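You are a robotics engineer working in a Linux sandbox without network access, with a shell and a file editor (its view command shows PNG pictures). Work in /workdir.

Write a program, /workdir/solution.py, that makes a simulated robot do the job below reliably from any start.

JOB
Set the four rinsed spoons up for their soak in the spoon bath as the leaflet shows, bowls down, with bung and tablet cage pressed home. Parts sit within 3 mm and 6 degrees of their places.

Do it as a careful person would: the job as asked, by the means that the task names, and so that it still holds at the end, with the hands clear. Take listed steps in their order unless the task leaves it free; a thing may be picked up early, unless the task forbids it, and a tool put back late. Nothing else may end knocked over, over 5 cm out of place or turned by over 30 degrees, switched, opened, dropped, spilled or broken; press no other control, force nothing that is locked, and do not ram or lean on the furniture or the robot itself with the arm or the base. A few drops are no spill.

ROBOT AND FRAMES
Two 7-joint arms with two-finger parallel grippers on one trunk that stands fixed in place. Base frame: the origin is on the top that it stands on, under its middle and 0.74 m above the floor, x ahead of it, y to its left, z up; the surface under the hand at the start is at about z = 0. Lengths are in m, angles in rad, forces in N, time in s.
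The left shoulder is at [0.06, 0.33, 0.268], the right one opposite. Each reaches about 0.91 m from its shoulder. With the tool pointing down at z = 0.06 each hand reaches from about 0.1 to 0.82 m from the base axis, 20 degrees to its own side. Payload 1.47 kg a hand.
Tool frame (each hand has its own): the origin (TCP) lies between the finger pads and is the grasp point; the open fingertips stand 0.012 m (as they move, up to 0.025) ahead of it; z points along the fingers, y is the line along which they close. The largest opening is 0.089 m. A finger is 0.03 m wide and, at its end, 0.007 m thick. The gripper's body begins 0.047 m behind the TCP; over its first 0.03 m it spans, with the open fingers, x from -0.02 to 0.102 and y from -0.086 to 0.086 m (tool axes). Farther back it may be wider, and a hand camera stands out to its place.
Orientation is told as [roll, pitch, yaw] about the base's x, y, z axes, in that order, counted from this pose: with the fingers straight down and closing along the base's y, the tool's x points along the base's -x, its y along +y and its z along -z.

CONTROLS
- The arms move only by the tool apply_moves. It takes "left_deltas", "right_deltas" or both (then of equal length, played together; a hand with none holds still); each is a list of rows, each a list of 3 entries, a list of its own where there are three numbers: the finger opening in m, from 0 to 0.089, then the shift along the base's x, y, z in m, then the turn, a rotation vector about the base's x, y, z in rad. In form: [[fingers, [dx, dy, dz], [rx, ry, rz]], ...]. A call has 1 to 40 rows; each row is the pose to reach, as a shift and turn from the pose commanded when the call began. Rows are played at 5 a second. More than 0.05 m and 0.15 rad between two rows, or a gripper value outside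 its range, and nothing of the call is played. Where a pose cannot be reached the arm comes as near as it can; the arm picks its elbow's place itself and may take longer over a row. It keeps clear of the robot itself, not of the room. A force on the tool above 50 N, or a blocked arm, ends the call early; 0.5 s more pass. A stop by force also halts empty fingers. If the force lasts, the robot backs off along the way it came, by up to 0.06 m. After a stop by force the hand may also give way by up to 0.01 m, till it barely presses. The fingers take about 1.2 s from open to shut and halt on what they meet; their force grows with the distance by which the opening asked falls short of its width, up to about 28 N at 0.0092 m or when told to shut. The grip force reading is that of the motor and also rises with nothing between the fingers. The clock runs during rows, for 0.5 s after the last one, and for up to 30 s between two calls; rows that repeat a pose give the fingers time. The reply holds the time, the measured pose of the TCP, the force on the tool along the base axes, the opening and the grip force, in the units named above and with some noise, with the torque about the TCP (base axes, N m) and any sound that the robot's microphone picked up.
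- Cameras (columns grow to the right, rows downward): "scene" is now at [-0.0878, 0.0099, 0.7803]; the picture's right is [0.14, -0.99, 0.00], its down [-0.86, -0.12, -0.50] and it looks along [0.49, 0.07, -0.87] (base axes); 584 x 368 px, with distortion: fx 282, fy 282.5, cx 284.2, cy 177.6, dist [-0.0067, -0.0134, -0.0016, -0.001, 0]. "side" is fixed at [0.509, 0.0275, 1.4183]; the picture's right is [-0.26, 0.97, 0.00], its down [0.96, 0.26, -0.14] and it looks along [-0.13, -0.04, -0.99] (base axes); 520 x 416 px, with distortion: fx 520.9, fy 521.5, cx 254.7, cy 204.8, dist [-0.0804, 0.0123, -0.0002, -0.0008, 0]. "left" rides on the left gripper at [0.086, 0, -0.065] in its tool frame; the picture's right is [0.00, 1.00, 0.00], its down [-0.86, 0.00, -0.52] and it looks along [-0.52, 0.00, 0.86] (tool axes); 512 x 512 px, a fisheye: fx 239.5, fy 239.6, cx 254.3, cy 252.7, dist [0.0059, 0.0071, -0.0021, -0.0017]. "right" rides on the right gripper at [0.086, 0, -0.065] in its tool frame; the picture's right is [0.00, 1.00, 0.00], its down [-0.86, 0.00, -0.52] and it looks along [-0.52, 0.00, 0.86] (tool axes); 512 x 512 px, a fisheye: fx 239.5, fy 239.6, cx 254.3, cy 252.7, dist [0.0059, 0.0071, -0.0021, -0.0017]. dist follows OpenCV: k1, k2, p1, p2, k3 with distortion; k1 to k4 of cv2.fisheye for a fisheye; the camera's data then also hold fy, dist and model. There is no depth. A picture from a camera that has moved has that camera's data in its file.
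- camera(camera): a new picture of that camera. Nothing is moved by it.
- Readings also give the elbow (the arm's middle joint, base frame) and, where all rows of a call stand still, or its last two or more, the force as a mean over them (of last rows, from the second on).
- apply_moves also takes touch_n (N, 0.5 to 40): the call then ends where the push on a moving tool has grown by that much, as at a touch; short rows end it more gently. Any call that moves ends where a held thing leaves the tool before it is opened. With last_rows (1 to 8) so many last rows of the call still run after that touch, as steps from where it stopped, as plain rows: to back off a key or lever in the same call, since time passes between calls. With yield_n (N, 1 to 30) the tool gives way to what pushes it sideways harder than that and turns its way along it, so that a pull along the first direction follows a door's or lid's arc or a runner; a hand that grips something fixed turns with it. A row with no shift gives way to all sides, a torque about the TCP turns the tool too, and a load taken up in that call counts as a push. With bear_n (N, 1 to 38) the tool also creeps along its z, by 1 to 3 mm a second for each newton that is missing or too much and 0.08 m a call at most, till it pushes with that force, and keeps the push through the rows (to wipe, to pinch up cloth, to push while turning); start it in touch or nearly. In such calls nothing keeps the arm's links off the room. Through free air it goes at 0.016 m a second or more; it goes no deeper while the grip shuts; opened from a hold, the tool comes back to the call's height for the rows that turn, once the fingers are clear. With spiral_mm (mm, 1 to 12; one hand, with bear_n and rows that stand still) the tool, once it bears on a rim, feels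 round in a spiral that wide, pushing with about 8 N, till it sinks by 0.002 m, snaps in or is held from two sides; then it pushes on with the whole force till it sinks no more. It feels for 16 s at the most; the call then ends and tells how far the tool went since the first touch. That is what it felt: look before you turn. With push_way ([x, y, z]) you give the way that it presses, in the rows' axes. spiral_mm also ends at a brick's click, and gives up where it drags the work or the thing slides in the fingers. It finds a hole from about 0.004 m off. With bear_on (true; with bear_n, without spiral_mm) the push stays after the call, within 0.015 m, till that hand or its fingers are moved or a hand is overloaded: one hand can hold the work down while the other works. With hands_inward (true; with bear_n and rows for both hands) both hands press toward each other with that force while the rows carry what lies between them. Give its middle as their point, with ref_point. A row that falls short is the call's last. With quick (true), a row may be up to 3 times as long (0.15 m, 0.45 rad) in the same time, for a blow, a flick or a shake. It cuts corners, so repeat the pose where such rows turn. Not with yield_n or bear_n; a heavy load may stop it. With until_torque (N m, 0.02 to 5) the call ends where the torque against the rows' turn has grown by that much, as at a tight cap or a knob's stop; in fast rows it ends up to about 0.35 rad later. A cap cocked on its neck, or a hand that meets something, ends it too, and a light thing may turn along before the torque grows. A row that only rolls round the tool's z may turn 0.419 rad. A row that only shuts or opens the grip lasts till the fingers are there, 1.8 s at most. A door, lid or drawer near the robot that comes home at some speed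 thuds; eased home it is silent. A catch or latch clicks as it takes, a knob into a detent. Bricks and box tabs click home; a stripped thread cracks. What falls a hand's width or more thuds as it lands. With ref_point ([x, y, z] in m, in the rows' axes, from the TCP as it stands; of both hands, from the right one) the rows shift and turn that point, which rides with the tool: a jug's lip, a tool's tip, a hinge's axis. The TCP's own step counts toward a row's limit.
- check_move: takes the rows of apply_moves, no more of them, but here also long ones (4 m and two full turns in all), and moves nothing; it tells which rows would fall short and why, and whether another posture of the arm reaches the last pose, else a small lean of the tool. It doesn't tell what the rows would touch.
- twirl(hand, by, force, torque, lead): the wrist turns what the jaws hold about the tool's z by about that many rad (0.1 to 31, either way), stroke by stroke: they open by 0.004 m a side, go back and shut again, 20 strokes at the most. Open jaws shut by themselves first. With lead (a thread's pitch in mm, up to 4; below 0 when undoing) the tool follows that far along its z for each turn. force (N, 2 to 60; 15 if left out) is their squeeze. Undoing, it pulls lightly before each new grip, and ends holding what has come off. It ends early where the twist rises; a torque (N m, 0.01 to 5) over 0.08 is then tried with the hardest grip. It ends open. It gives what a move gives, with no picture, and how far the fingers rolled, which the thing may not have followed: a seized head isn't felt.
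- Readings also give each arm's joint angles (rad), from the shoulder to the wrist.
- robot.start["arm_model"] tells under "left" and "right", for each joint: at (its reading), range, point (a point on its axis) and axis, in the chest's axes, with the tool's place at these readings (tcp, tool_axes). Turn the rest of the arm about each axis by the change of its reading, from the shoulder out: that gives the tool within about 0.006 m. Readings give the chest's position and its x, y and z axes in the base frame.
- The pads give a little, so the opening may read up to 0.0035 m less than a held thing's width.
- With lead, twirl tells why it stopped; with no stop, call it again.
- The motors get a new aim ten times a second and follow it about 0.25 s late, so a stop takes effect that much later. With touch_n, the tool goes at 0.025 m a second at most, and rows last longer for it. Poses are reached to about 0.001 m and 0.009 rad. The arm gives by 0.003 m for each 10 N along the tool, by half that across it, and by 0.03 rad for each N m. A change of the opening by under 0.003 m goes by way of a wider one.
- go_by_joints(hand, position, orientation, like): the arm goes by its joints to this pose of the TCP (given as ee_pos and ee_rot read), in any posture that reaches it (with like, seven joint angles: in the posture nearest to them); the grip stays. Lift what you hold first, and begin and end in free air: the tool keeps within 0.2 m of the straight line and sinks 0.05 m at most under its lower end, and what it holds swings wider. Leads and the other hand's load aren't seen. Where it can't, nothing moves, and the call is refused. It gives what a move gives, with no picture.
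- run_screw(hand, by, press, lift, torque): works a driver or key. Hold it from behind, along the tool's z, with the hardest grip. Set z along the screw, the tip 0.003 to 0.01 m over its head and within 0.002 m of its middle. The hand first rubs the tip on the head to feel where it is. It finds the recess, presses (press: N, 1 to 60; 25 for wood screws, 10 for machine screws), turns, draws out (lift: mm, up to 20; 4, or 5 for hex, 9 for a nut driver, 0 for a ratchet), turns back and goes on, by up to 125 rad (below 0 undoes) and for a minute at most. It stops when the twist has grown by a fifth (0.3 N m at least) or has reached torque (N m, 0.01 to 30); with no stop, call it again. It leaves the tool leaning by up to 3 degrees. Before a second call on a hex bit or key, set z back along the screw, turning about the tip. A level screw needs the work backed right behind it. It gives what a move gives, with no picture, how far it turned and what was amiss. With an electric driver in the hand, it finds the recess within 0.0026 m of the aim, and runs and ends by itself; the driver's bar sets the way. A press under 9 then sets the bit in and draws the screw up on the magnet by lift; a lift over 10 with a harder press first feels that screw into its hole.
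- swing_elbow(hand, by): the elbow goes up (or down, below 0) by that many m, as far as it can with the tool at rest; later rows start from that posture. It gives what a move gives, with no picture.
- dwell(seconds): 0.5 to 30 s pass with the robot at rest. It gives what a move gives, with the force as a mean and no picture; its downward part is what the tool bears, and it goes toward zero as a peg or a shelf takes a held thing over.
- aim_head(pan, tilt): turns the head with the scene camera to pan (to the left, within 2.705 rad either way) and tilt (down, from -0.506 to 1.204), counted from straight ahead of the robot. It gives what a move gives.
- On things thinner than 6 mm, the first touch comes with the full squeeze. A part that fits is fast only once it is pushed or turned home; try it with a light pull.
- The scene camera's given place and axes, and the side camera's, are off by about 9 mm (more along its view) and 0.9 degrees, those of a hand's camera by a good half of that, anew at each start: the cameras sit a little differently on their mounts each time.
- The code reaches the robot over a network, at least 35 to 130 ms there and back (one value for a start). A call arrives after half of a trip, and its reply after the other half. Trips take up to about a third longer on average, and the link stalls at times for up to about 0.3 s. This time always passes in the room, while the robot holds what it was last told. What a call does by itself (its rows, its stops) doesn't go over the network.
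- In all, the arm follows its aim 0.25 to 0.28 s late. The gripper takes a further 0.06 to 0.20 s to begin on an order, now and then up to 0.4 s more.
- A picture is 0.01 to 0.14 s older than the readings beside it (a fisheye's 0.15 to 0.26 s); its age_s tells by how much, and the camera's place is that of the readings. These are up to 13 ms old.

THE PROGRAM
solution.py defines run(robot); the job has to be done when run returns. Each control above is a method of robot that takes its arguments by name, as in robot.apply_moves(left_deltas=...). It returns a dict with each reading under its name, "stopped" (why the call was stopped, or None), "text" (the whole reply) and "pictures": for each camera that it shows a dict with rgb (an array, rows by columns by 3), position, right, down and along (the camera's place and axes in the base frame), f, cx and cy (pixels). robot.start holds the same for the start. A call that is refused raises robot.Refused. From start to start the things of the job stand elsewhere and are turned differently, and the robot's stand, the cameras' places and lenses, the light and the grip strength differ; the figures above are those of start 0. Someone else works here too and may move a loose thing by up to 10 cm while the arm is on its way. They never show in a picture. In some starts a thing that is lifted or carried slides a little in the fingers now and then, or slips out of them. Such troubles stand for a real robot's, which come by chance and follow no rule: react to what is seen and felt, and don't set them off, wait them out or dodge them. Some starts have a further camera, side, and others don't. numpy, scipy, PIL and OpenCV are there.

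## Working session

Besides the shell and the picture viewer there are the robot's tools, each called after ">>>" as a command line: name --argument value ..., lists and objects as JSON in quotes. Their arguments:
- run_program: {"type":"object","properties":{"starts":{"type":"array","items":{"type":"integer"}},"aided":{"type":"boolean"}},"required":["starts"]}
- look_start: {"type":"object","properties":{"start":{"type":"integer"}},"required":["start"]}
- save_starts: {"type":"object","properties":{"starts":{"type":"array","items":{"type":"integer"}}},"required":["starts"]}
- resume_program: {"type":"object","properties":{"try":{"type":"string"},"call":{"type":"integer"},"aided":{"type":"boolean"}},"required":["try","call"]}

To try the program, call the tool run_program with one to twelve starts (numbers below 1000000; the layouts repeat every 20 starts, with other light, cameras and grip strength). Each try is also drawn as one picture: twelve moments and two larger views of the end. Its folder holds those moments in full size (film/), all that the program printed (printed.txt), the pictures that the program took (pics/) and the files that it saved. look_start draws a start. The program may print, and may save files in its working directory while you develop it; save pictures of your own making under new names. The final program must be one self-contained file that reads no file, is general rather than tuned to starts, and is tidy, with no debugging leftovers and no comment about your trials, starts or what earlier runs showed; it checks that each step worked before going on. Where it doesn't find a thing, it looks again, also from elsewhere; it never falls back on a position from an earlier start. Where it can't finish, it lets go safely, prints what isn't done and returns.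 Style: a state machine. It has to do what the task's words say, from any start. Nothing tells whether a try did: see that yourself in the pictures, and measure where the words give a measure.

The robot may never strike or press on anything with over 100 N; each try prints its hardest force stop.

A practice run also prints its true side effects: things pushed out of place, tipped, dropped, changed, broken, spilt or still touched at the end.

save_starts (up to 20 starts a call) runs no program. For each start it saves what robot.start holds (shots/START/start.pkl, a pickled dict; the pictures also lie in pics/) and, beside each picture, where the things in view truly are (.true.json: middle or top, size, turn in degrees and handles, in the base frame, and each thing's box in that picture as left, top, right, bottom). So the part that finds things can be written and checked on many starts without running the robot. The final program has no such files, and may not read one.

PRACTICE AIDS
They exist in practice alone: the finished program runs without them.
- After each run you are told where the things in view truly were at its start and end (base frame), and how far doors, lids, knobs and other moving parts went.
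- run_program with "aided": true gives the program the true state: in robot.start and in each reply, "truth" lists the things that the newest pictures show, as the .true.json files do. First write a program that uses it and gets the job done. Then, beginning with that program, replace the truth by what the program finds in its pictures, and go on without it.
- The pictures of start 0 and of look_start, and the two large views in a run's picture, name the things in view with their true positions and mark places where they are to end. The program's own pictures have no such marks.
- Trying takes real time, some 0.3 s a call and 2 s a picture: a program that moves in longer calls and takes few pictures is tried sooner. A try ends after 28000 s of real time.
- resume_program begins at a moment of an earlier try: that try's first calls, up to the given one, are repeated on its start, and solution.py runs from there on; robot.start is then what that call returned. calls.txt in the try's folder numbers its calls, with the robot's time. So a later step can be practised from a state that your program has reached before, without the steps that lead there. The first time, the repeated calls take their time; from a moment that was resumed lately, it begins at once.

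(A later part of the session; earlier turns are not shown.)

```bash
cd /workdir; cat src/a_geometry.py src/b_vision.py src/c_search.py
```

```text
"""Sets four spoons up in the spoon bath, with bung, tablet, cage, combs and weight bar."""
import copy
import heapq
from dataclasses import dataclass, field, replace
from itertools import islice, product

import cv2
import numpy as np
from numpy.linalg import norm
from scipy.optimize import least_squares
from scipy.spatial import cKDTree
from scipy.spatial.transform import Rotation

# ---------------------------------------------------------------- geometry

MM = 0.001
X, Y, Z = np.eye(3)
TOOL_DOWN = np.diag([-1.0, 1.0, -1.0])


def unit(vectors):
    return vectors / (norm(vectors, axis=-1, keepdims=True) + 1e-12)


def wrap(angle):
    return (angle + np.pi) % (2 * np.pi) - np.pi


def turn(vector):
    return cv2.Rodrigues(np.asarray(vector, float))[0]


def turn_vector(matrix):
    return Rotation.from_matrix(matrix).as_rotvec()


def heading(yaw):
    return np.array([np.cos(yaw), np.sin(yaw), 0.0])


def bearing(vector):
    return np.arctan2(vector[1], vector[0])


def distances(tree, points, limit):
    """From each point to the nearest one in the tree; infinite beyond the limit."""
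    return tree.query(points, distance_upper_bound=limit)[0]


def within(tree, points, limit):
    return np.isfinite(distances(tree, points, limit))


class Pose:
    """A rigid placement: pose(points) maps points, a * b chains, ~a inverts."""

    def __init__(self, pos=(0, 0, 0), axes=np.eye(3)):
        self.pos, self.axes = np.array(pos, float), np.array(axes, float)

    def __call__(self, points):
        return np.asarray(points) @ self.axes.T + self.pos

    def __mul__(self, other):
        return Pose(self(other.pos), self.axes @ other.axes)

    def __invert__(self):
        return Pose(-self.pos @ self.axes, self.axes.T)

    def __add__(self, shift):
        return Pose(self.pos + shift, self.axes)

    def back(self, distance):
        """Drawn back against its own z."""
        return self + -distance * self.axes[:, 2]

    def nudged(self, step):
        """Shifted by step[:3] and turned by step[3:], both in its own axes."""
        return self * Pose(step[:3], turn(step[3:]))

    def spun(self, angle):
        """Turned about its own z."""
        return self.nudged([0, 0, 0, 0, 0, angle])

    def offset(self, other):
        """The step that nudges this pose onto the other."""
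        return np.r_[(other.pos - self.pos) @ self.axes, turn_vector(self.axes.T @ other.axes)]


def tool_axes(yaw, pitch=0.0):
    return turn(yaw * Z) @ turn(pitch * Y) @ TOOL_DOWN


class Shape:
    """A solid made of lofts (stacks of rings, in mm), as triangles and samples of its convex edges."""

    def __init__(self, *lofts, spacing=2.5 * MM):
        triangles, edges = [], []
        for rings in lofts:
            caps = rings[[0, -1]].mean(1, keepdims=True) + 0 * rings[:1]
            rings = np.concatenate([caps[:1], rings, caps[1:]]) * MM
            a, d = rings[:-1], rings[1:]
            b, c = np.roll(a, -1, 1), np.roll(d, -1, 1)
            normals = unit(np.cross(c - a, d - b))
            triangles += [np.stack(t, 2).reshape(-1, 3, 3) for t in ((a[1:], b[1:], c[1:]), (a[:-1], c[:-1], d[:-1]))]
            edges.append(np.stack([a[1:], b[1:], normals[1:], normals[:-1]], 2).reshape(-1, 4, 3))
            edges.append(np.stack([a, d, np.roll(normals, 1, 1), normals], 2).reshape(-1, 4, 3))
        self.triangles = np.concatenate(triangles)
        start, end, left, right = np.concatenate(edges).transpose(1, 0, 2)
        convex = np.sum(np.cross(left, right) * unit(end - start), 1) > 0.02
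        counts = np.ceil(norm(end - start, axis=1) / spacing - 0.3).astype(int) * convex
        index = np.repeat(np.arange(len(counts)), counts)
        along = np.concatenate([(np.arange(n) + 0.5) / n for n in counts if n])[:, None]
        self.points = start[index] + along * (end - start)[index]
        self.tangents = unit(end - start)[index]
        self.faces = np.stack([left[index], right[index]])
        self.sharp = np.sum(left * right, 1)[index] < 0.8
        random = np.random.default_rng(0)
        area = norm(np.cross(*(self.triangles[:, 1:] - self.triangles[:, :1]).transpose(1, 0, 2)), axis=1)
        chosen = self.triangles[random.choice(len(area), 400, p=area / area.sum())]
        self.skin = np.einsum("nk,nkd->nd", random.dirichlet([2, 2, 2], 400), chosen)
        self.cloud, self.middle = np.r_[self.points, self.skin], (self.points.min(0) + self.points.max(0)) / 2
        self.tree = cKDTree(self.cloud)

    def across(self, direction):
        """The same solid with only those edges that run roughly in this direction."""
        shape, keep = copy.copy(self), np.abs(self.tangents @ direction) > 0.8
        shape.points, shape.tangents = self.points[keep], self.tangents[keep]
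        shape.faces, shape.sharp = self.faces[:, keep], self.sharp[keep]
        return shape

    def same_spot(self, pose, other):
        """Whether the two poses put its middle over the same spot of the table."""
        return norm((pose(self.middle) - other(self.middle))[:2]) < 12 * MM

    def hides(self, eye, points):
        """Which points lie behind the solid as seen from the eye, all in its own frame."""
        corners = self.triangles - eye
        normal = np.cross(corners[:, 1] - corners[:, 0], corners[:, 2] - corners[:, 0])
        depth = np.sum(normal * corners[:, 0], 1)
        corners, normal, depth = corners[depth < 0], normal[depth < 0], depth[depth < 0]
        rays = points - eye - 1.5 * MM * unit(points - eye)
        hit = rays @ normal.T < depth
        for i in range(3):
            hit &= rays @ np.cross(corners[:, i - 1], corners[:, i]).T < 0
        return hit.any(1)

    def outline(self, eye):
        """Indices of the edge samples that show from the eye."""
        facing = np.sum(self.faces * (eye - self.points), 2) > 0
        index = np.flatnonzero((facing[0] != facing[1]) | (facing[0] & self.sharp))
        return index[~self.hides(eye, self.points[index])]


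def lathe(profile, centre=(0, 0), sides=28):
    """Loft round an upright axis from (radius, height) pairs."""
    circle = [heading(a) for a in np.arange(sides) * 2 * np.pi / sides]
    return np.array([[r * c + [*centre, z] for c in circle] for r, z in profile])


def beam(sections):
    """Loft along x from (x, width, bottom, top) sections."""
    return np.array([[[x, -w / 2, low], [x, w / 2, low], [x, w / 2, high], [x, -w / 2, high]]
                     for x, w, low, high in sections], float)


def tray(profile, half, corner):
    """Loft round a rounded rectangle from (outset, height) pairs."""
    angles = np.radians([q + a for q in (0, 90, 180, 270) for a in (0, 30, 60, 90)])
    signs = np.repeat([[1, 1, 0], [-1, 1, 0], [-1, -1, 0], [1, -1, 0]], 4, 0)
    centres = signs * [half[0] - corner, half[1] - corner, 0]
    return np.array([[c + (corner + out) * heading(a) + z * Z for c, a in zip(centres, angles)] for out, z in profile])


def comb(gap):
    flank = [(-gap / 2 - 4.8, 34), (-gap / 2, 25), (-gap / 2 + 0.01, 20)]
    notch = flank + [(-x, z) for x, z in flank[::-1]]
    top = [(-101, 34)] + [(middle + x, z) for middle in (-70.5, -23.5, 23.5, 70.5) for x, z in notch] + [(101, 34)]
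    return Shape(beam([(x, 4.8, 0, z) for x, z in top]))


BUNG = Shape(lathe([(10.5, 0), (10.5, 4.5), (13.6, 4.51), (13.6, 6), (7.6, 6.01), (7.6, 16.7)]))
TABLET = Shape(lathe([(11.0, 0.2), (11.0, 12.6)]))
CAGE = Shape(lathe([(16, 15), (16, 0.3), (18.3, 0.3), (18.3, 17)], sides=36))
BAR_TOP = [(-101, 9.3), (-19.4, 9.3), (-19.39, 37.7), (19.39, 37.7), (19.4, 9.3), (101, 9.3)]
BAR = Shape(beam([(x, 7.3, 0, z) for x, z in BAR_TOP]))
BOWL = [(20.2, 1)] + [(20.2 * np.cos(a), 2.8 + 20 * np.sin(a)) for a in np.arange(0, 1.5, 0.28)]
SPOON = Shape(beam([(x, w, 1.7, 3.8) for x, w in ((-94.7, 20.8), (-50, 18.4), (-43, 9.7), (44, 8.9), (58, 22.6))]),
              lathe(BOWL, (74.9, 0)))
DRAIN, RING = (50.4, 9.05), (-48.1, -16.05)
MARKS = lathe([(10.85, 10.6), (10.85, 10.7)], DRAIN), lathe([(14.8, 6.1), (14.8, 6.2)], RING)
WALLS = tray([(2.5, 0), (2.5, 49), (7.2, 49.01), (7.2, 52), (0, 52), (0, 6)], (102.5, 104.5), 3)
FLOOR_MARKS, BATH, MARKED_BATH = Shape(*MARKS), Shape(WALLS, spacing=5 * MM), Shape(WALLS, *MARKS, spacing=3.5 * MM)
GUIDES = np.array([[x, y + side, top] for x in (-100, -96, 96, 100)
                   for y, top in ((34, 46), (-16, 50), (-66, 46)) for side in (-7, 0, 7)]) * MM
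SPOON_RAILS = np.array([[x, y, 1] for x in (-68, -64, -60, 33, 37, 41) for y in range(-27, 28, 3)]) * MM
COMB_RACK = np.array([[x, y, 10 * (abs(x) > 56)] for x in np.linspace(-72, 72, 31) for y in range(-56, 57, 4)]) * MM
COMB_RAILS = COMB_RACK[np.abs(COMB_RACK[:, 1]) < 21 * MM]
FLOOR, HALF_LENGTH, HALF_BATH = 6 * MM, 101 * MM, 102.5 * MM


# ---------------------------------------------------------------- pictures

CAMERA_PLACE = np.array([0.086, 0.0, -0.065])
BODY_ROW = 410
FINGER_PROFILE = [(0, 7, 13), (35, 11, 15), (42, 17, 15), (58, 33, 15), (72, 42, 15)]
OPPONENT = np.array([[1 / 3, 1 / 3, 1 / 3], [1, -1, 0], [-0.5, -0.5, 1]], np.float32)


def tip_reach(opening):
    """How far the fingertips stand ahead of the TCP."""
    return np.sqrt(0.055 ** 2 - (opening / 2 - 0.0089) ** 2) - 0.0298


class View:
    """A hand camera's picture; it shares its arm's correction of the camera's mount."""

    def __init__(self, picture, tool, opening, mount):
        self.lens = {key: picture[key] for key in ("f", "fy", "cx", "cy", "dist")}
        u, _, vt = np.linalg.svd(np.array([picture[key] for key in ("right", "down", "along")]).T)
        self.nominal = Pose(picture["position"], u @ vt)
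        self.tool, self.opening, self.mount = tool, opening, mount
        self.rgb = np.asarray(picture["rgb"], np.uint8)
        self.usable = self.clear_of_gripper()
        colours = self.rgb[self.usable][::7] + 4.0
        tint = colours / colours.mean(1, keepdims=True)
        neutral = np.abs(tint - np.median(tint, 0)).max(1) < 0.06
        self.grey = np.median(tint[neutral], 0) * np.median(colours[neutral])

    @property
    def camera(self):
        return self.nominal.nudged(self.mount)

    def pixels(self, points, camera=None):
        x, y, z = np.moveaxis((~(camera or self.camera))(points), -1, 0)
        radius = np.hypot(x, y) + 1e-12
        angle = np.arctan2(radius, z)
        scale = angle * np.polyval([*self.lens["dist"][::-1], 1], np.minimum(angle, 1.4) ** 2) / radius
        cols, rows = self.lens["f"] * scale * x + self.lens["cx"], self.lens["fy"] * scale * y + self.lens["cy"]
        return np.stack([cols, rows], -1)

    def clear_of_gripper(self):
        mask = cv2.circle(np.zeros(self.rgb.shape[:2], np.uint8), (256, 256), 270, 1, -1)
        for side, pair in product((1, -1), zip(FINGER_PROFILE, FINGER_PROFILE[1:])):
            corners = [[x * MM, side * (self.opening / 2 + y * MM), tip_reach(self.opening) - up * MM]
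                       for up, out, half in pair for y in (0, out) for x in (-half, half)]
            cv2.fillConvexPoly(mask, cv2.convexHull(self.pixels(self.tool(corners)).round().astype(np.int32)), 0)
        mask[BODY_ROW:] = 0
        return cv2.erode(mask, np.ones((5, 5)), borderValue=0) > 0

    def sees(self, pixels):
        cols, rows = np.moveaxis(np.clip(pixels.round().astype(int), 0, np.array(self.usable.shape[::-1]) - 1), -1, 0)
        return self.usable[rows, cols]

    def shows(self, points):
        """Which points are in the picture and not behind the gripper."""
        pixels = self.pixels(points)
        between_fingers = np.abs((~self.tool)(points)[:, 1]) < self.opening / 2 + MM
        return self.sees(pixels) | (between_fingers & (pixels[:, 1] > 3) & (pixels[:, 1] < BODY_ROW))

    def mapped(self, change):
        """The same view with its camera and tool carried over into another frame."""
        view = copy.copy(self)
        view.nominal, view.tool = change * self.nominal, change * self.tool
        return view

    def colours(self, pixels):
        """Brightness, red-green and blue-yellow at a grid of pixels, relative to the picture's grey."""
        image = ((self.rgb + np.float32(4)) / self.grey.astype(np.float32)) @ OPPONENT.T
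        return cv2.remap(image, pixels.astype(np.float32), None, cv2.INTER_LINEAR)

    def edges(self, points, tangents, reach):
        """For each edge sample: the nearby edge pixel, the normal there and a weight from 0 to 1."""
        pixels = self.pixels(points)
        along = self.pixels(points + 0.1 * MM * tangents) - pixels
        length = norm(along, axis=1) * norm(points - self.camera.pos, axis=1) / (0.1 * MM * self.lens["f"])
        along = unit(along)
        normals = along @ [[0, 1], [-1, 0]]
        steps = np.arange(-reach - 2.5, reach + 2.6, 0.5)
        grid = pixels[:, None, None] + np.array([-1.2, 0, 1.2])[:, None, None] * along[:, None, None] \
            + steps[:, None] * normals[:, None, None]
        strips = self.colours(grid.reshape(len(points), -1, 2)).reshape(*grid.shape[:3], 3)
        profile = strips.mean(1)
        across = norm(cv2.filter2D(profile, -1, np.array([[-1, -2, -3, -2, 0, 2, 3, 2, 1]]) / 18), axis=2)
        sideways = norm(strips[:, 2] - strips[:, 0], axis=2) / 2.4
        contrast = across / (profile[..., 0] + 0.25)
        clear = contrast ** 2 / (contrast ** 2 + 0.02 ** 2) / (1 + (sideways / (0.5 * across + 1e-6)) ** 2)
        before, middle, after = across[:, 4:-6], across[:, 5:-5], across[:, 6:-4]
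        peak = (middle >= before) & (middle > after)
        shift = steps[5:-5] + 0.25 * (before - after) / np.minimum(before - 2 * middle + after, -1e-9)
        weight = clear[:, 5:-5] * peak
        best = np.argmax(weight * middle ** 0.3 * np.exp(-(steps[5:-5] / reach) ** 2), 1)
        shift, weight = (a[np.arange(len(best)), best] for a in (shift * peak, weight))
        return pixels + shift[:, None] * normals, normals, weight * (length > 0.3)


def fit(shape, pose, views, spread, reaches=(3, 2, 1.5, 1.5), screens=(), mount=None):
    """Moves the pose, within its spread (six standard deviations), onto the edges in the views.

    Screens are (shape, pose) pairs that may hide it. A given mount is corrected too, in place.
    Returns the pose and the share of its outline that the pictures confirm.
    """
    prior, shown = pose, []
    for view in views:
        eye = view.camera.pos
        index = shape.outline((~pose)(eye))
        index = index[view.shows(pose(shape.points[index]))]
        for other, place in screens:
            index = index[~other.hides((~place)(eye), (~place * pose)(shape.points[index]))]
        if len(index) > 2:
            shown.append((view, shape.points[index], shape.tangents[index]))
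    if not shown:
        return pose, 0.0
    stiffness = np.r_[1 / np.asarray(spread) ** 2, [] if mount is None else [1 / 0.01 ** 2] * 6]
    for reach in reaches:
        errors, slopes, weights = [], [], []
        for view, points, tangents in shown:
            found, normals, weight = view.edges(pose(points), tangents @ pose.axes.T, reach)
            pixels = view.pixels(pose(points))
            shifts = [view.pixels(pose(points) + 1e-6 * axis) - pixels for axis in (X, Y, Z)]
            slope = np.stack([np.sum(shift * normals, 1) for shift in shifts], 1) / 1e-6
            blocks = [(points, slope @ pose.axes)]
            if mount is not None:
                blocks.append(((~view.camera * pose)(points), -slope @ view.camera.axes))
            slopes.append(np.hstack([m for arm, push in blocks for m in (push, np.cross(arm, push))]))
            errors.append(np.sum((found - pixels) * normals, 1))
            weights.append(weight)
        errors, slopes, weights = map(np.concatenate, (errors, slopes, weights))
        drift = np.r_[prior.offset(pose), [] if mount is None else mount]
        step = np.zeros(len(drift))
        for _ in range(6):
            trust = weights / (1 + ((errors - slopes @ step) / (reach / 3)) ** 2)
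            step = np.linalg.solve(slopes.T @ (slopes * trust[:, None]) + np.diag(stiffness),
                                   slopes.T @ (trust * errors) - stiffness * drift)
        pose = pose.nudged(step[:6])
        if mount is not None:
            mount += step[6:]
    matches = weights * np.exp(-(errors - slopes @ step) ** 2)
    lengthwise = np.concatenate([np.abs(tangents[:, 0]) > 0.95 for _, _, tangents in shown])
    shares = [matches[group].sum() / (group.sum() + 3) for group in (lengthwise, ~lengthwise) if group.sum() > 5]
    return pose, np.prod(shares) ** (1 / len(shares)) if shares else 0.0


# ---------------------------------------------------------------- finding things

CELL = 2.5 * MM


def some(items, count):
    """At most that many of the items, evenly spread."""
    return items[np.linspace(0, len(items) - 1, min(count, len(items))).astype(int)]


def tone(colours):
    """Log brightness and two hues from a view's colours."""
    light = np.maximum(colours[..., :1], 0.02)
    return np.concatenate([np.log(light + 0.03), colours[..., 1:] / (light + 0.15)], -1)


def likeness(tones, colour):
    """1 where the tones lie between the colour's two limits, falling to 0 outside."""
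    low, high = np.array(colour, np.float32)
    outside = np.maximum(low - tones, 0) + np.maximum(tones - high, 0)
    return np.exp(-np.sum((outside / np.array([0.3, 0.1, 0.1], np.float32)) ** 2, -1))


def resampled(image, step, origin, size):
    """The image on a grid of that size, which begins at the origin and has that step, both in pixels."""
    return cv2.warpAffine(image, np.c_[np.eye(2) * step, origin], size, flags=cv2.INTER_LINEAR | cv2.WARP_INVERSE_MAP)


class Overhead:
    """A view redrawn as if its camera looked straight down."""
    HALF, FOCUS = 260, 190

    def __init__(self, view):
        self.eye = view.camera.pos
        u, v = np.mgrid[-self.HALF:self.HALF, -self.HALF:self.HALF][::-1] / self.FOCUS
        pixels = view.pixels(self.eye + np.dstack([u, v, -np.ones_like(u)]))
        self.tones = tone(view.colours(pixels))
        self.valid = cv2.erode(view.sees(pixels).astype(np.float32), np.ones((3, 3)))
        self.trust = self.valid / (1 + (u ** 2 + v ** 2) ** 3).astype(np.float32)

    def features(self, blur):
        """Edge direction (as a doubled angle), tones and ones, all weighted by trust."""
        gx, gy = (cv2.Sobel(self.tones, -1, *order, scale=1 / 8) for order in ((1, 0), (0, 1)))
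        xx, xy, yy = (np.sum(a * b, 2) for a, b in ((gx, gx), (gx, gy), (gy, gy)))
        edges = cv2.GaussianBlur(np.dstack([xx - yy, 2 * xy]) / (xx + yy + 0.025 ** 2)[..., None], (0, 0), blur)
        return np.dstack([edges, self.tones, np.ones_like(xx)]) * self.trust[..., None]

    def onto(self, image, corner, size, height):
        """The image laid on a level grid at that height."""
        scale = self.FOCUS / (self.eye[2] - height)
        return resampled(image, CELL * scale, self.HALF + (corner - self.eye[:2]) * scale, size)


class Chart:
    """What several views agree on, level by level, over a rectangle of the table."""
    LEVEL, BORDER = 4 * MM, 66

    def __init__(self, views, low, high, blur=0.7):
        self.low = np.array(low[:2], float)
        self.size = ((np.array(high[:2]) - self.low) / CELL).astype(int) + 1
        self.layers = [(sheet, sheet.features(blur)) for sheet in map(Overhead, views)]
        self.levels = {}

    def level(self, index):
        """The mean edge directions and tones at that level."""
        if index not in self.levels:
            corner, size = self.low - self.BORDER * CELL, (self.size + 2 * self.BORDER).tolist()
            total = sum(sheet.onto(image, corner, size, index * self.LEVEL) for sheet, image in self.layers)
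            count = total[..., 5:]
            edges = total[..., :2] / (count + 0.15 * len(self.layers) ** 0.5)
            self.levels[index] = edges.transpose(2, 0, 1).copy(), total[..., 2:5] / (count + 1e-3)
        return self.levels[index]

    def search(self, shape, colour, attitudes, yaws, count):
        """The best places, apart from each other, for the shape in any of the attitudes and yaws."""
        best, choice = np.zeros(self.size[::-1], np.float32), np.zeros(self.size[::-1], int)
        poses, alike = [], {}
        for attitude in attitudes:
            eye = (~attitude)([1e-3, 2e-3, 10])
            index = shape.outline(eye)
            index = index[np.hypot(*(shape.tangents[index] @ attitude.axes.T)[:, :2].T) > 0.7]
            lengthwise = np.abs(shape.tangents[index, 0]) > 0.95
            index = np.r_[some(index[lengthwise], 28), some(index[~lengthwise], 16)]
            skin = shape.skin[~shape.hides(eye, shape.skin)][:12 if colour else 0]
            for yaw in yaws:
                pose = Pose(axes=turn(yaw * Z)) * attitude
                doubled = 2 * bearing(pose.axes @ shape.tangents[index].T)
                score = np.zeros_like(best)
                for (level, window), angle in zip(self.windows(pose(shape.points[index])), doubled):
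                    for layer, weight in zip(self.level(level)[0], (np.cos(angle), np.sin(angle))):
                        cv2.scaleAdd(layer[window], -weight / len(index), score, score)
                if colour:
                    match = np.zeros_like(best)
                    for level, window in self.windows(pose(skin)):
                        if level not in alike:
                            alike[level] = likeness(self.level(level)[1], colour)
                        match += alike[level][window]
                    score *= 0.2 + 0.8 * match / len(skin)
                choice[score > best] = len(poses)
                np.maximum(best, score, out=best)
                poses.append(pose)
        peaks = (best == cv2.dilate(best, np.ones((7, 7)))) & (best > 0)
        spots, choices, scores = self.low + CELL * np.argwhere(peaks)[:, ::-1], choice[peaks], best[peaks]
        return [(poses[choices[i]] + [*spots[i], 0], scores[i]) for i in np.argsort(-scores)[:count]]

    def windows(self, points):
        for col, row, level in (points / [CELL, CELL, self.LEVEL] + [self.BORDER, self.BORDER, 0]).round().astype(int):
            yield level, np.s_[row:row + self.size[1], col:col + self.size[0]]


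def find_bath(views, low, high, rough=False):
    """The bath's pose, up to a quarter turn, and its score; rough allows for an uncorrected mount."""
    places = Chart(views, low, high, blur=2).search(BATH, None, [Pose()], np.radians(np.arange(0, 90, 2)), 2)
    spread = [0.01, 0.01, 0.01, 0.01, 0.01, 0.05] if rough else [0.01, 0.01, 0.001, 0.001, 0.001, 0.05]
    fits = [fit(BATH, pose.spun(yaw), views, spread, (8, 5, 3, 2)) for pose, _ in places for yaw in (0, np.pi / 2)]
    return max(fits, key=lambda found: found[1], default=(None, 0.0))


def nearest_turn(pose, like):
    """The quarter turn of the pose that is nearest to the other."""
    return pose.spun(np.round(pose.offset(like)[5] / (np.pi / 2)) * np.pi / 2)


def calibrate(views, guess):
    """Corrects the mount that the views share from the empty bath; returns the bath's pose and score."""
    mount, corners = views[0].mount, np.array([[-105, -105, 52], [105, -105, 52], [105, 105, 52], [-105, 105, 52]]) * MM
    sightings = [(view, *find_bath([view], guess.pos - 0.06, guess.pos + 0.06, rough=True)) for view in views]
    sightings = [(view.nominal, ~view.camera * nearest_turn(pose, guess))
                 for view, pose, score in sightings if score > 0.5]
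    if len(sightings) < 3:
        return guess, 0.0

    def misfit(steps):
        places = [(camera.nudged(steps[:6]) * seen)(corners) for camera, seen in sightings]
        return np.r_[np.ravel(places - (guess + steps[6:9]).spun(steps[9])(corners)) / (2 * MM),
                     steps[:6] / 0.01, (guess.pos[2] + steps[8]) / MM]

    guess = Pose(guess.pos, turn(bearing(guess.axes[:, 0]) * Z))
    steps = least_squares(misfit, np.zeros(10), loss="soft_l1", x_scale=0.01).x
    mount[:] = steps[:6]

    def drain_light(pose):
        spots = [(view, view.pixels(pose([[*DRAIN, 8]] * np.array(MM)))) for view in views]
        return np.median([view.colours(spot[None])[0, 0, 0] for view, spot in spots if view.sees(spot)[0]] or [9])

    pose = min(((guess + steps[6:9]).spun(steps[9] + n * np.pi / 2) for n in range(4)), key=drain_light)
    pose += -pose.pos[2] * Z
    pose, marks = fit(FLOOR_MARKS, pose, views, [0.01, 0.01, 2e-4, 2e-4, 2e-4, 0.1], (8, 6, 4, 3), mount=mount)
    pose, rim = fit(BATH, pose, views, [0.01, 0.01, 0.002, 0.002, 0.002, 0.1], (4, 3, 2, 1.5, 1.5), mount=mount)
    return pose, min(marks, rim)


def relief(views):
    """Points on whatever stands on the table, by stereo between level views a few centimetres apart."""
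    base, *others = sheets = [Overhead(view) for view in views]
    images = [s.tones - cv2.GaussianBlur(s.tones, (0, 0), 4) for s in sheets]
    size, top = base.valid.shape, base.eye[2]
    nearness = np.arange(1 / (top + 0.03), 1 / 0.09, 0.09)
    heights = top - 1 / nearness
    costs = np.zeros((len(heights), *size), np.float16)
    for cost, height in zip(costs, heights):
        errors = []
        for sheet, image in zip(others, images[1:]):
            scale = (top - height) / (sheet.eye[2] - height)
            origin = base.HALF * (1 - scale) + (base.eye - sheet.eye)[:2] * base.FOCUS / (sheet.eye[2] - height)
            moved, valid = (resampled(layer, scale, origin, size) for layer in (image, sheet.valid))
            gap, power = (cv2.blur(cv2.transform(squares, np.ones((1, 3))), (7, 7))
                          for squares in ((moved - images[0]) ** 2, moved ** 2 + images[0] ** 2))
            errors.append(np.where(valid > 0.99, (gap + 0.0005) / (power + 0.0005), 1))
        cost[:] = np.mean(errors, 0)
    slope = np.hypot(*(cv2.Sobel(base.tones[..., 0], -1, *order, scale=1 / 8) for order in ((1, 0), (0, 1))))
    rows, cols = np.nonzero((slope > 0.03) & (base.valid > 0))
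    costs = costs[:, rows, cols]
    best = costs[1:-1].argmin(0) + 1
    below, least, above = (costs[best + step, np.arange(len(best))].astype(float) for step in (-1, 0, 1))
    rival = np.where(np.abs(np.arange(len(heights))[:, None] - best) > 3, costs, 1).min(0)
    index = best + np.clip((below - above) / (2 * np.maximum(below - 2 * least + above, 1e-4)), -0.5, 0.5)
    rays = np.c_[(cols - base.HALF) / base.FOCUS, (rows - base.HALF) / base.FOCUS, -np.ones(len(rows))]
    points = base.eye + rays / np.interp(index, np.arange(len(heights)), nearness)[:, None]
    points = points[(least < 0.2) & (rival > 2 * least + 0.1) & (points[:, 2] > 8 * MM)]
    return points[cKDTree(points).query_ball_point(points, 8 * MM, return_length=True) > 12]


def confirmed(clouds):
    """The stereo points that a second cloud bears out, and the others that lie in a large patch."""
    points = np.concatenate(clouds)
    twice = np.sum([within(cKDTree(cloud), points, 12 * MM) for cloud in clouds], 0) > 1
    patch = np.concatenate([cKDTree(cloud).query_ball_point(cloud, 0.03, return_length=True) for cloud in clouds])
    return points[twice], points[~twice & (patch * (1 - points[:, 2] / 0.35) ** 2 > 60)]
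```

```bash
cd /workdir; cat src/d_arm.py src/e_parts.py
```

```text
# ---------------------------------------------------------------- the arms

WIDE, HIGH = 0.089, 0.28
OPEN_AIR, WALL = 0.48, 0.71  # how far ahead a swing may begin or end, and how far ahead any of the hand may go


def tool_yaw(axes):
    return np.arctan2(-axes[0, 1], axes[1, 1])


def backed(tool, height):
    """The tool drawn back along its fingers, or nearly, until it is that high."""
    way = -tool.axes[:, 2] * [1, 1, 0] / max(-tool.axes[2, 2], 0.8) + Z
    rise = max(height - tool.pos[2], 0)
    return tool + (way * min(rise, 0.12) + Z * max(rise - 0.12, 0))


class Arm:
    """One arm: its readings, its kinematics and its ways to move."""

    def __init__(self, robot, side):
        self.robot, self.side = robot, side
        self.model = {key: np.array(value) for key, value in robot.start["arm_model"][side].items()}
        self.chest = Pose(robot.start["chest position"], np.transpose(robot.start["chest axes"]))
        self.shoulder = self.chest(self.model["point"][0])
        self.outward = np.sign(self.shoulder[1])
        self.mount, self.bias = np.zeros(6), np.zeros(3)
        self.grip = WIDE
        self.take(robot.start)

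    def take(self, reply, aim=None):
        """Notes the readings, and the commanded pose, round which the tool wanders by a millimetre."""
        self.reply = reply
        angles = Rotation.from_euler("xyz", reply[self.side + "_ee_rot"])
        self.tool = Pose(reply[self.side + "_ee_pos"] - self.bias, angles.as_matrix() @ TOOL_DOWN)
        self.aim = aim or self.tool
        self.width = reply[self.side + "_grip_width"]
        self.joints = np.array(reply[self.side + "_joint angles"])
        self.force = np.array(reply.get(self.side + "_mean force", reply[self.side + "_ft_force"]))
        return reply

    def forward(self, joints):
        """The tool's pose at these joint angles, and its Jacobian."""
        link, points, axes = self.chest, [], []
        for point, axis, angle in zip(self.model["point"], self.model["axis"], joints - self.model["at"]):
            points.append(link(point))
            axes.append(link.axes @ axis)
            step = turn(axis * angle)
            link = link * Pose(point - step @ point, step)
        tool = link * Pose(self.model["tcp"], self.model["tool_axes"].T)
        return tool, np.vstack([np.cross(axes, tool.pos - points).T, np.transpose(axes)])

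    def facing(self, pos):
        """The tool's yaw at which the camera points away from the shoulder."""
        return bearing(pos - self.shoulder) + np.pi

    def twist(self, tool):
        return wrap(tool_yaw(tool.axes) - self.facing(tool.pos))

    def posture(self, goal):
        """How strained the arm is at the goal (infinite if out of reach), and its joint angles there."""
        mirror = -self.model["axis"][0][2]
        low, high = self.model["range"].T + np.array([[0.1], [-0.1]])
        best, across = (np.inf, None), 60 * max(0, -self.outward * goal.pos[1] - 0.15) ** 2
        pan, roll = -mirror * bearing(goal.pos - self.shoulder), mirror * self.twist(goal)
        for swivel in (0.0, -0.7, 0.7):
            q = np.array([pan - swivel, -0.3, swivel, 2.2, swivel / 2, 1.2, roll])
            for _ in range(30):
                tool, jacobian = self.forward(q)
                error = np.r_[goal.pos - tool.pos, cv2.Rodrigues(goal.axes @ tool.axes.T)[0].ravel()]
                weight = np.array([0, 0, 1, 0, 1, 0, 0]) + 400.0 * ((q < low) | (q > high))
                wish = np.where(weight > 1, np.clip(q, low, high), 0) - q
                step = np.linalg.solve(1e6 * jacobian.T @ jacobian + np.diag(weight + 2),
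                                       1e6 * jacobian.T @ error + weight * wish)
                q = q + step * min(1.0, 0.4 / np.abs(step).max())
                if np.abs(step).max() < 0.004:
                    break
            if norm(error) < 0.002 and np.maximum(low - q, q - high).max() < 0.06:
                beyond_ease = [abs(q[6]) - 2.5, 0.9 - q[3], q[3] / 2 - 1.4, -1.1 - q[1], -q[5]]
                strain = q[2] ** 2 + q[4] ** 2 + 4 * np.maximum(beyond_ease, 0).sum()
                best = min(best, (strain + across, q), key=lambda option: option[0])
                if strain < 0.3:
                    break
        return best

    def path(self, start, goal, step):
        """Poses on a straight line, turning the way round that the wrist can go."""
        spin = self.twist(goal) - self.twist(start) + wrap(self.facing(goal.pos) - self.facing(start.pos))
        spin = wrap(spin) if abs(wrap(spin)) < 0.4 else spin
        spin *= norm(start.offset(goal)[3:]) > 0.4
        lean = turn_vector(turn(-spin * Z) @ goal.axes @ start.axes.T)
        count = int(max(norm(goal.pos - start.pos) / step, (abs(spin) + norm(lean)) / 0.12)) + 1
        return [Pose(start.pos + k * (goal.pos - start.pos), turn(k * spin * Z) @ turn(k * lean) @ start.axes)
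                for k in np.arange(1, count + 1) / count]

    def rows(self, poses):
        return {self.side + "_deltas": [[float(self.grip), (pose.pos - self.aim.pos).tolist(),
                                         turn_vector(pose.axes @ self.aim.axes.T).tolist()] for pose in poses]}

    def play(self, poses, **options):
        start, goal = self.aim, poses[-1]
        reply = self.take(self.robot.apply_moves(**self.rows(poses), **options))
        way = goal.pos - start.pos
        if "row's line" in str(reply["stopped"]):
            goal = Pose(start.pos + unit(way) * (unit(way) @ (self.tool.pos - start.pos)), self.tool.axes)
        elif reply["stopped"] or "out of reach" in reply["text"] or not self.at(goal, 10 * MM, 0.08):
            return reply
        lag = goal.offset(self.tool)
        excess = max(0, 1 - 1.5 * MM / (norm(lag[:3]) + 1e-9))
        self.aim = goal.nudged((0.2 * (norm(way) > 5 * MM) + 0.5 * excess) * lag)
        return reply

    def can_reach(self, goal):
        """Whether the robot itself leaves room for the tool at the goal."""
        text = self.robot.check_move(**self.rows([goal]))["text"]
        return "fall short" not in text or "another posture" in text

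    def can_follow(self, stops):
        """Whether the arm can go straight from stop to stop, from its present posture."""
        poses = [pose for a, b in zip([self.aim, *stops], stops) for pose in self.path(a, b, 0.04)]
        return "fall short" not in self.robot.check_move(**self.rows(some(np.array(poses), 40)))["text"]

    def at(self, goal, shift=3 * MM, angle=0.03):
        offset = self.tool.offset(goal)
        return norm(offset[:3]) < shift and norm(offset[3:]) < angle

    def move(self, goal, step=0.03, rest=0, **options):
        """Goes straight to the goal; returns whether it got there unstopped."""
        while True:
            poses = self.path(self.aim, goal, step) + [goal] * rest
            if self.play(poses[:24], **options)["stopped"]:
                return False
            if len(poses) <= 24:
                return self.at(goal, 8 * MM, 0.06)
            if not self.at(poses[23], 8 * MM, 0.06):
                return False

    def fingers(self, opening):
        self.grip = opening
        self.play([self.aim])

    def swing(self, goal):
        """Goes by the joints through free air, well away from the wall; returns whether it got there."""
        start, end = (pose + min(0, OPEN_AIR - pose.pos[0]) * X for pose in (self.aim, goal))
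        _, joints = self.posture(end)
        if joints is None:
            return False
        if not self.at(start, 0.02, 0.1):
            self.move(start)
        angles = Rotation.from_matrix(end.axes @ TOOL_DOWN).as_euler("xyz")
        try:
            self.take(self.robot.go_by_joints(hand=self.side, position=(end.pos + self.bias).tolist(),
                                              orientation=angles.tolist(), like=joints.tolist()))
        except self.robot.Refused:
            return False
        return self.at(goal, 8 * MM, 0.06) or self.at(end, 8 * MM, 0.06) and self.move(goal)

    def swing_over(self, goal):
        """Swings to above the goal; returns whether the tool can go straight down to it from there."""
        return any(self.swing(backed(goal, height)) and self.can_follow([goal]) for height in (HIGH, 0.2))

    def follow(self, stops, step=0.04):
        """Goes straight from stop to stop if the joints allow it; returns whether it got there."""
        return self.can_follow(stops) and all(self.at(stop) or self.move(stop, step) for stop in stops)

    def rise(self):
        """Draws back to above everything on the table."""
        return self.tool.pos[2] > HIGH - 0.03 or self.move(backed(self.aim, HIGH))

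    def straighten(self):
        """Points the tool down again, high over the arm's own half of the table."""
        place = np.array([0.38, 0.24 * self.outward, 0.34])
        goal = Pose(place, tool_axes(self.facing(place)))
        return self.follow([goal]) or self.swing(goal)

    def park(self, aside=0.0):
        """Takes the hand out to its own side, which also unwinds the arm; returns whether it got there."""
        rest = Pose([0.30, 0.50 * self.outward, 0.36], tool_axes(1.9 * self.outward))
        if self.at(rest, 0.02, 0.2):
            return True
        if aside:
            self.move(self.aim + aside * self.outward * Y)
        self.rise()
        return self.swing(rest) or self.straighten() and self.swing(rest)

    def look(self):
        self.take(self.robot.dwell(seconds=0.5), self.aim)
        picture = self.robot.camera(camera=self.side)["pictures"][self.side]
        return View(picture, self.tool + self.bias, self.width, self.mount).mapped(Pose(-self.bias))

    def viewpoint(self, eye, twist, pitch):
        axes = tool_axes(self.facing(eye) + twist * self.outward, pitch)
        return Pose(eye - axes @ CAMERA_PLACE, axes)


# ---------------------------------------------------------------- the parts

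WHITE, BLACK = [(0.1, -0.04, -0.08), (1, 0.04, 0.08)], [(-3, -0.05, -0.05), (-0.7, 0.05, 0.06)]
GREEN, BLUE = [(-0.8, -0.8, -0.2), (0.1, -0.4, 0.05)], [(-1.5, -0.1, 0.2), (-0.2, 0.05, 0.9)]
BROWN, RED = [(-3, 0, -0.1), (-0.7, 0.15, 0.03)], [(-1, 0.6, -0.7), (0, 1.3, -0.3)]
STEEL = [(-0.6, -0.04, -0.05), (1, 0.04, 0.06)]
# How far a fit may move a part that stands level, and one that lies anyhow.
LEVEL, LOOSE = [4 * MM, 4 * MM, 0.7 * MM, 0.003, 0.003, 0.03], [4 * MM, 4 * MM, 4 * MM, 0.1, 0.06, 0.06]


@dataclass(eq=False)
class Part:
    """One thing to set into the bath. Sizes are in mm, in its own frame: x along it, z up from its foot."""
    name: str
    shape: Shape
    colour: list
    seat: tuple  # x, y, z and yaw in the bath's frame
    rests: tuple  # heights at which it stands level: on the table, and in its rack or the bath
    holds: list  # x, fingertip height and width of each place to grip it when upright
    typical: float  # what a good sighting scores
    pinches: tuple = (0,)  # x of each place to grip it when it has fallen over
    rack: np.ndarray = None  # points on the rack that it may stand in at first
    snaps: bool = False
    pose: Pose = None
    origin: Pose = None
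    level: bool = True
    gripped: bool = False
    unclear: bool = False  # whether it has to lie flat to show which way its bowl faces or its slots run
    slid: bool = False  # whether the last try only drew it aside
    seated: bool = False
    tries: int = 0
    misses: int = 0
    failed: list = field(default_factory=list)  # grasps that did not come off
    doubts: list = field(default_factory=list)  # poses at which it proved not to lie

    @property
    def round(self):
        return self.shape in (BUNG, TABLET, CAGE)

    @property
    def spans_bath(self):
        return not self.round and self.shape is not SPOON

    @property
    def hover(self):
        """A height of its foot at which it is still clear of its seat."""
        return 0.03 if self.round else 0.058

    def seats(self, bath):
        """All its poses in the bath that look like the leaflet."""
        count = 1 if self.shape is SPOON else 16 if self.shape in (BUNG, TABLET) else 2
        *place, yaw = self.seat
        return [bath * Pose(np.array(place) * MM, turn((yaw + n * 2 * np.pi / count) * Z)) for n in range(count)]

    def nearest_seat(self, bath):
        return min(self.seats(bath), key=lambda seat: norm(seat.offset(self.pose)[3:]))

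    def trust(self, pose):
        """Falls with each time that it was not found to lie like this."""
        times = sum(norm(pose(self.shape.middle) - doubt(self.shape.middle)) < 12 * MM
                    and pose.axes[:, 2] @ doubt.axes[:, 2] > 0.9 for doubt in self.doubts)
        return 0.8 ** min(times, 4)

    def settled(self, pose, level=False):
        """The pose kept out of the table and made exactly level if it nearly is, and whether it is."""
        height = min(self.rests, key=lambda rest: abs(rest * MM - pose.pos[2])) * MM
        upright = pose.axes[2, 2] > 0.99 and (self.round or abs(pose.axes[2, 0]) < 0.03)
        if level or upright and abs(pose.pos[2] - height) < 3 * MM:
            return Pose([*pose.pos[:2], height], turn(bearing(pose.axes[:, 0]) * Z)), True
        return pose + max(0, -pose(self.shape.points)[:, 2].min()) * Z, False

    def lies(self):
        """The ways it may lie, in groups: attitudes, yaws, whether it is level then, and how likely that is."""
        yaws = np.radians(np.arange(0, 360, 20 if self.round else 2.5))
        distinct = yaws[:1] if self.round else yaws[:len(yaws) // 2] if self.spans_bath else yaws
        yield [Pose(height * MM * Z) for height in self.rests], distinct, True, 1.0
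        if not self.origin:
            return
        if self.round:
            rolls = {BUNG: (35, 75, 119, 150, 180), TABLET: (30, 60, 90), CAGE: (30, 60, 90, 135, 180)}[self.shape]
            ends = [(height, height) for height in (0, 6, 14, 24, 36)]
        else:
            rolls = (0, 50, 90, 130, 180) if self.spans_bath else (0, 60, -60, 180)
            on_rim = (65, 78, 91, 104)
            ends = [*product((0, 13, 26, 39, 52), repeat=2), *product([4], on_rim), *product(on_rim, [4])]
        for roll in rolls:
            poses = [Pose(axes=turn(np.arcsin((a - b) / 190) * Y) @ turn(np.radians(roll) * X)) for a, b in ends]
            rolled = self.shape.points @ turn(np.radians(roll) * X)[2]
            attitudes = [pose + ((a + b) / 2 * MM - rolled.min()) * Z for pose, (a, b) in zip(poses, ends)]
            yield attitudes, yaws, False, 0.9 if roll in (0, 90, 119, 180) else 0.75


def list_parts():
    """The parts in the leaflet's order."""
    across = (0, -7, 7, -10.5, 10.5)
    bung = Part("bung", BUNG, BLACK, seat=(*DRAIN, 7, 0), rests=(0, 6), typical=0.28, snaps=True,
                holds=[(x, 9, 15.7) for x in across] + [(0, 10.5, 15.7)])
    tablet = Part("tablet", TABLET, WHITE, seat=(*RING, 6, 0), rests=(0, 6), typical=0.38,
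                  holds=[(x, 5, 22.6) for x in across])
    cage = Part("tablet cage", CAGE, GREEN, seat=(*RING, 6, 0), rests=(0, 6), typical=0.5, snaps=True,
                holds=[(x, 4, 36.5) for x in across] + [(0, 10.5, 36.5)])
    combs = [Part(name, comb(gap), colour, seat=(0, y, 6, 0), rests=(0, 4), typical=typical, rack=rack,
                  holds=[(x, 12, 4.7) for x in (0, -20, 20, -40, 40, -55, 55)],
                  pinches=(0, -47, 47, -90, 90, -101, 101))
             for name, gap, colour, y, typical, rack in (("blue comb", 12.4, BLUE, 34, 0.15, COMB_RAILS),
                                                         ("white comb", 22.7, WHITE, -66, 0.13, COMB_RACK))]
    spoons = [Part(name, SPOON, colour, seat=(x, -0.2, 25, np.pi / 2), rests=(0, 23), typical=0.26, rack=SPOON_RAILS,
                   holds=[(along, -0.4, 9.1) for along in (12.5, 6, -3)], pinches=(12, -10, -28, 30, -65, 75))
              for name, colour, x in (("white spoon", WHITE, -70.5), ("first brown spoon", BROWN, -23.5),
                                      ("second brown spoon", BROWN, 23.5), ("red spoon", RED, 70.5))]
    bar = Part("weight bar", BAR, STEEL, seat=(0, -16, 31, 0), rests=(0, 4), typical=0.17, rack=COMB_RAILS,
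               holds=[(0, 14, 8.1), (-47, 2, 8.1), (47, 2, 8.1)], pinches=(0, -38, 38, -55, 55, -80, 80))
    return [bung, tablet, cage, *combs, *spoons, bar]


def turned_to_slots(pose, views):
    """The cage's pose turned to match its slots, and how clearly they show."""
    grid = np.array([[[x, y, 17] for x in np.arange(-3, 4) * 3.25] for y in range(-6, 7, 3)]) * MM
    poses = [pose.spun(yaw) for yaw in np.radians(np.arange(0, 180, 1.5))]
    points = np.array([p(grid) for p in poses]).reshape(-1, 7, 3)
    stripes = np.array([1, -2, 2, -2, 2, -2, 1]) / 6
    contrasts = [(tone(view.colours(view.pixels(points)))[..., 0] @ stripes).reshape(len(poses), -1).mean(1)
                 for view in views if view.shows(pose(grid[2])).all()] or [np.zeros(len(poses))]
    best = np.argmax(np.sum(contrasts, 0))
    return poses[best], np.mean(contrasts, 0)[best]


def refine(part, pose, views, spread, screens=(), reaches=(7, 4, 2.5, 1.5)):
    """Fits the part to the nearest views; returns its pose and a score that also counts the cage's slots."""
    views = sorted(views, key=lambda view: norm(view.camera.pos - pose.pos))[:6]
    pose, score = fit(part.shape, pose, views, spread, reaches, screens)
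    if part.shape is CAGE and pose.axes[2, 2] > 0.97:
        pose, clarity = turned_to_slots(pose, views)
        score *= np.clip(clarity / 0.08, 0.2, 1)
    return pose, score


@dataclass
class Sighting:
    pose: Pose
    level: bool
    promise: float  # what colour and likelihood make of the fit's score
    quality: float = 0.0  # near 1 for a true one


def held_pose(part, held, views):
    """Where the part sits in the tool's frame, now that it may have slid in the fingers."""
    views, ends = [view.mapped(~view.tool) for view in views], part.shape.across(held.axes[1])
    guesses = [(0, 0, 1.0)] + [(x, 0, 0.8) for x in range(-14, 15, 2) if x]
    guesses += [(0, z, 0.65 if part.spans_bath else 0.8) for z in range(2, 11, 2)]
    if not part.round:
        guesses += [(x, z, 0.6) for x in range(-10, 11, 2) for z in (4, 7) if x]
    found, spread = [], [7e-4, 7e-4 if part.round else 2e-4, 4e-4, 1e-3, 7e-3, 1e-3]
    for x, z, chance in guesses:
        pose, score = fit(ends, held + [x * MM, 0, z * MM], views, spread, (3, 2, 2))
        found.append((score * chance, pose))
    _, pose = max(found, key=lambda guess: guess[0])
    return pose if part.round else fit(part.shape, pose, views, [1e-5, 7e-4, 1e-5, 1e-3, 1e-4, 5e-3], (3, 2))[0]
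```

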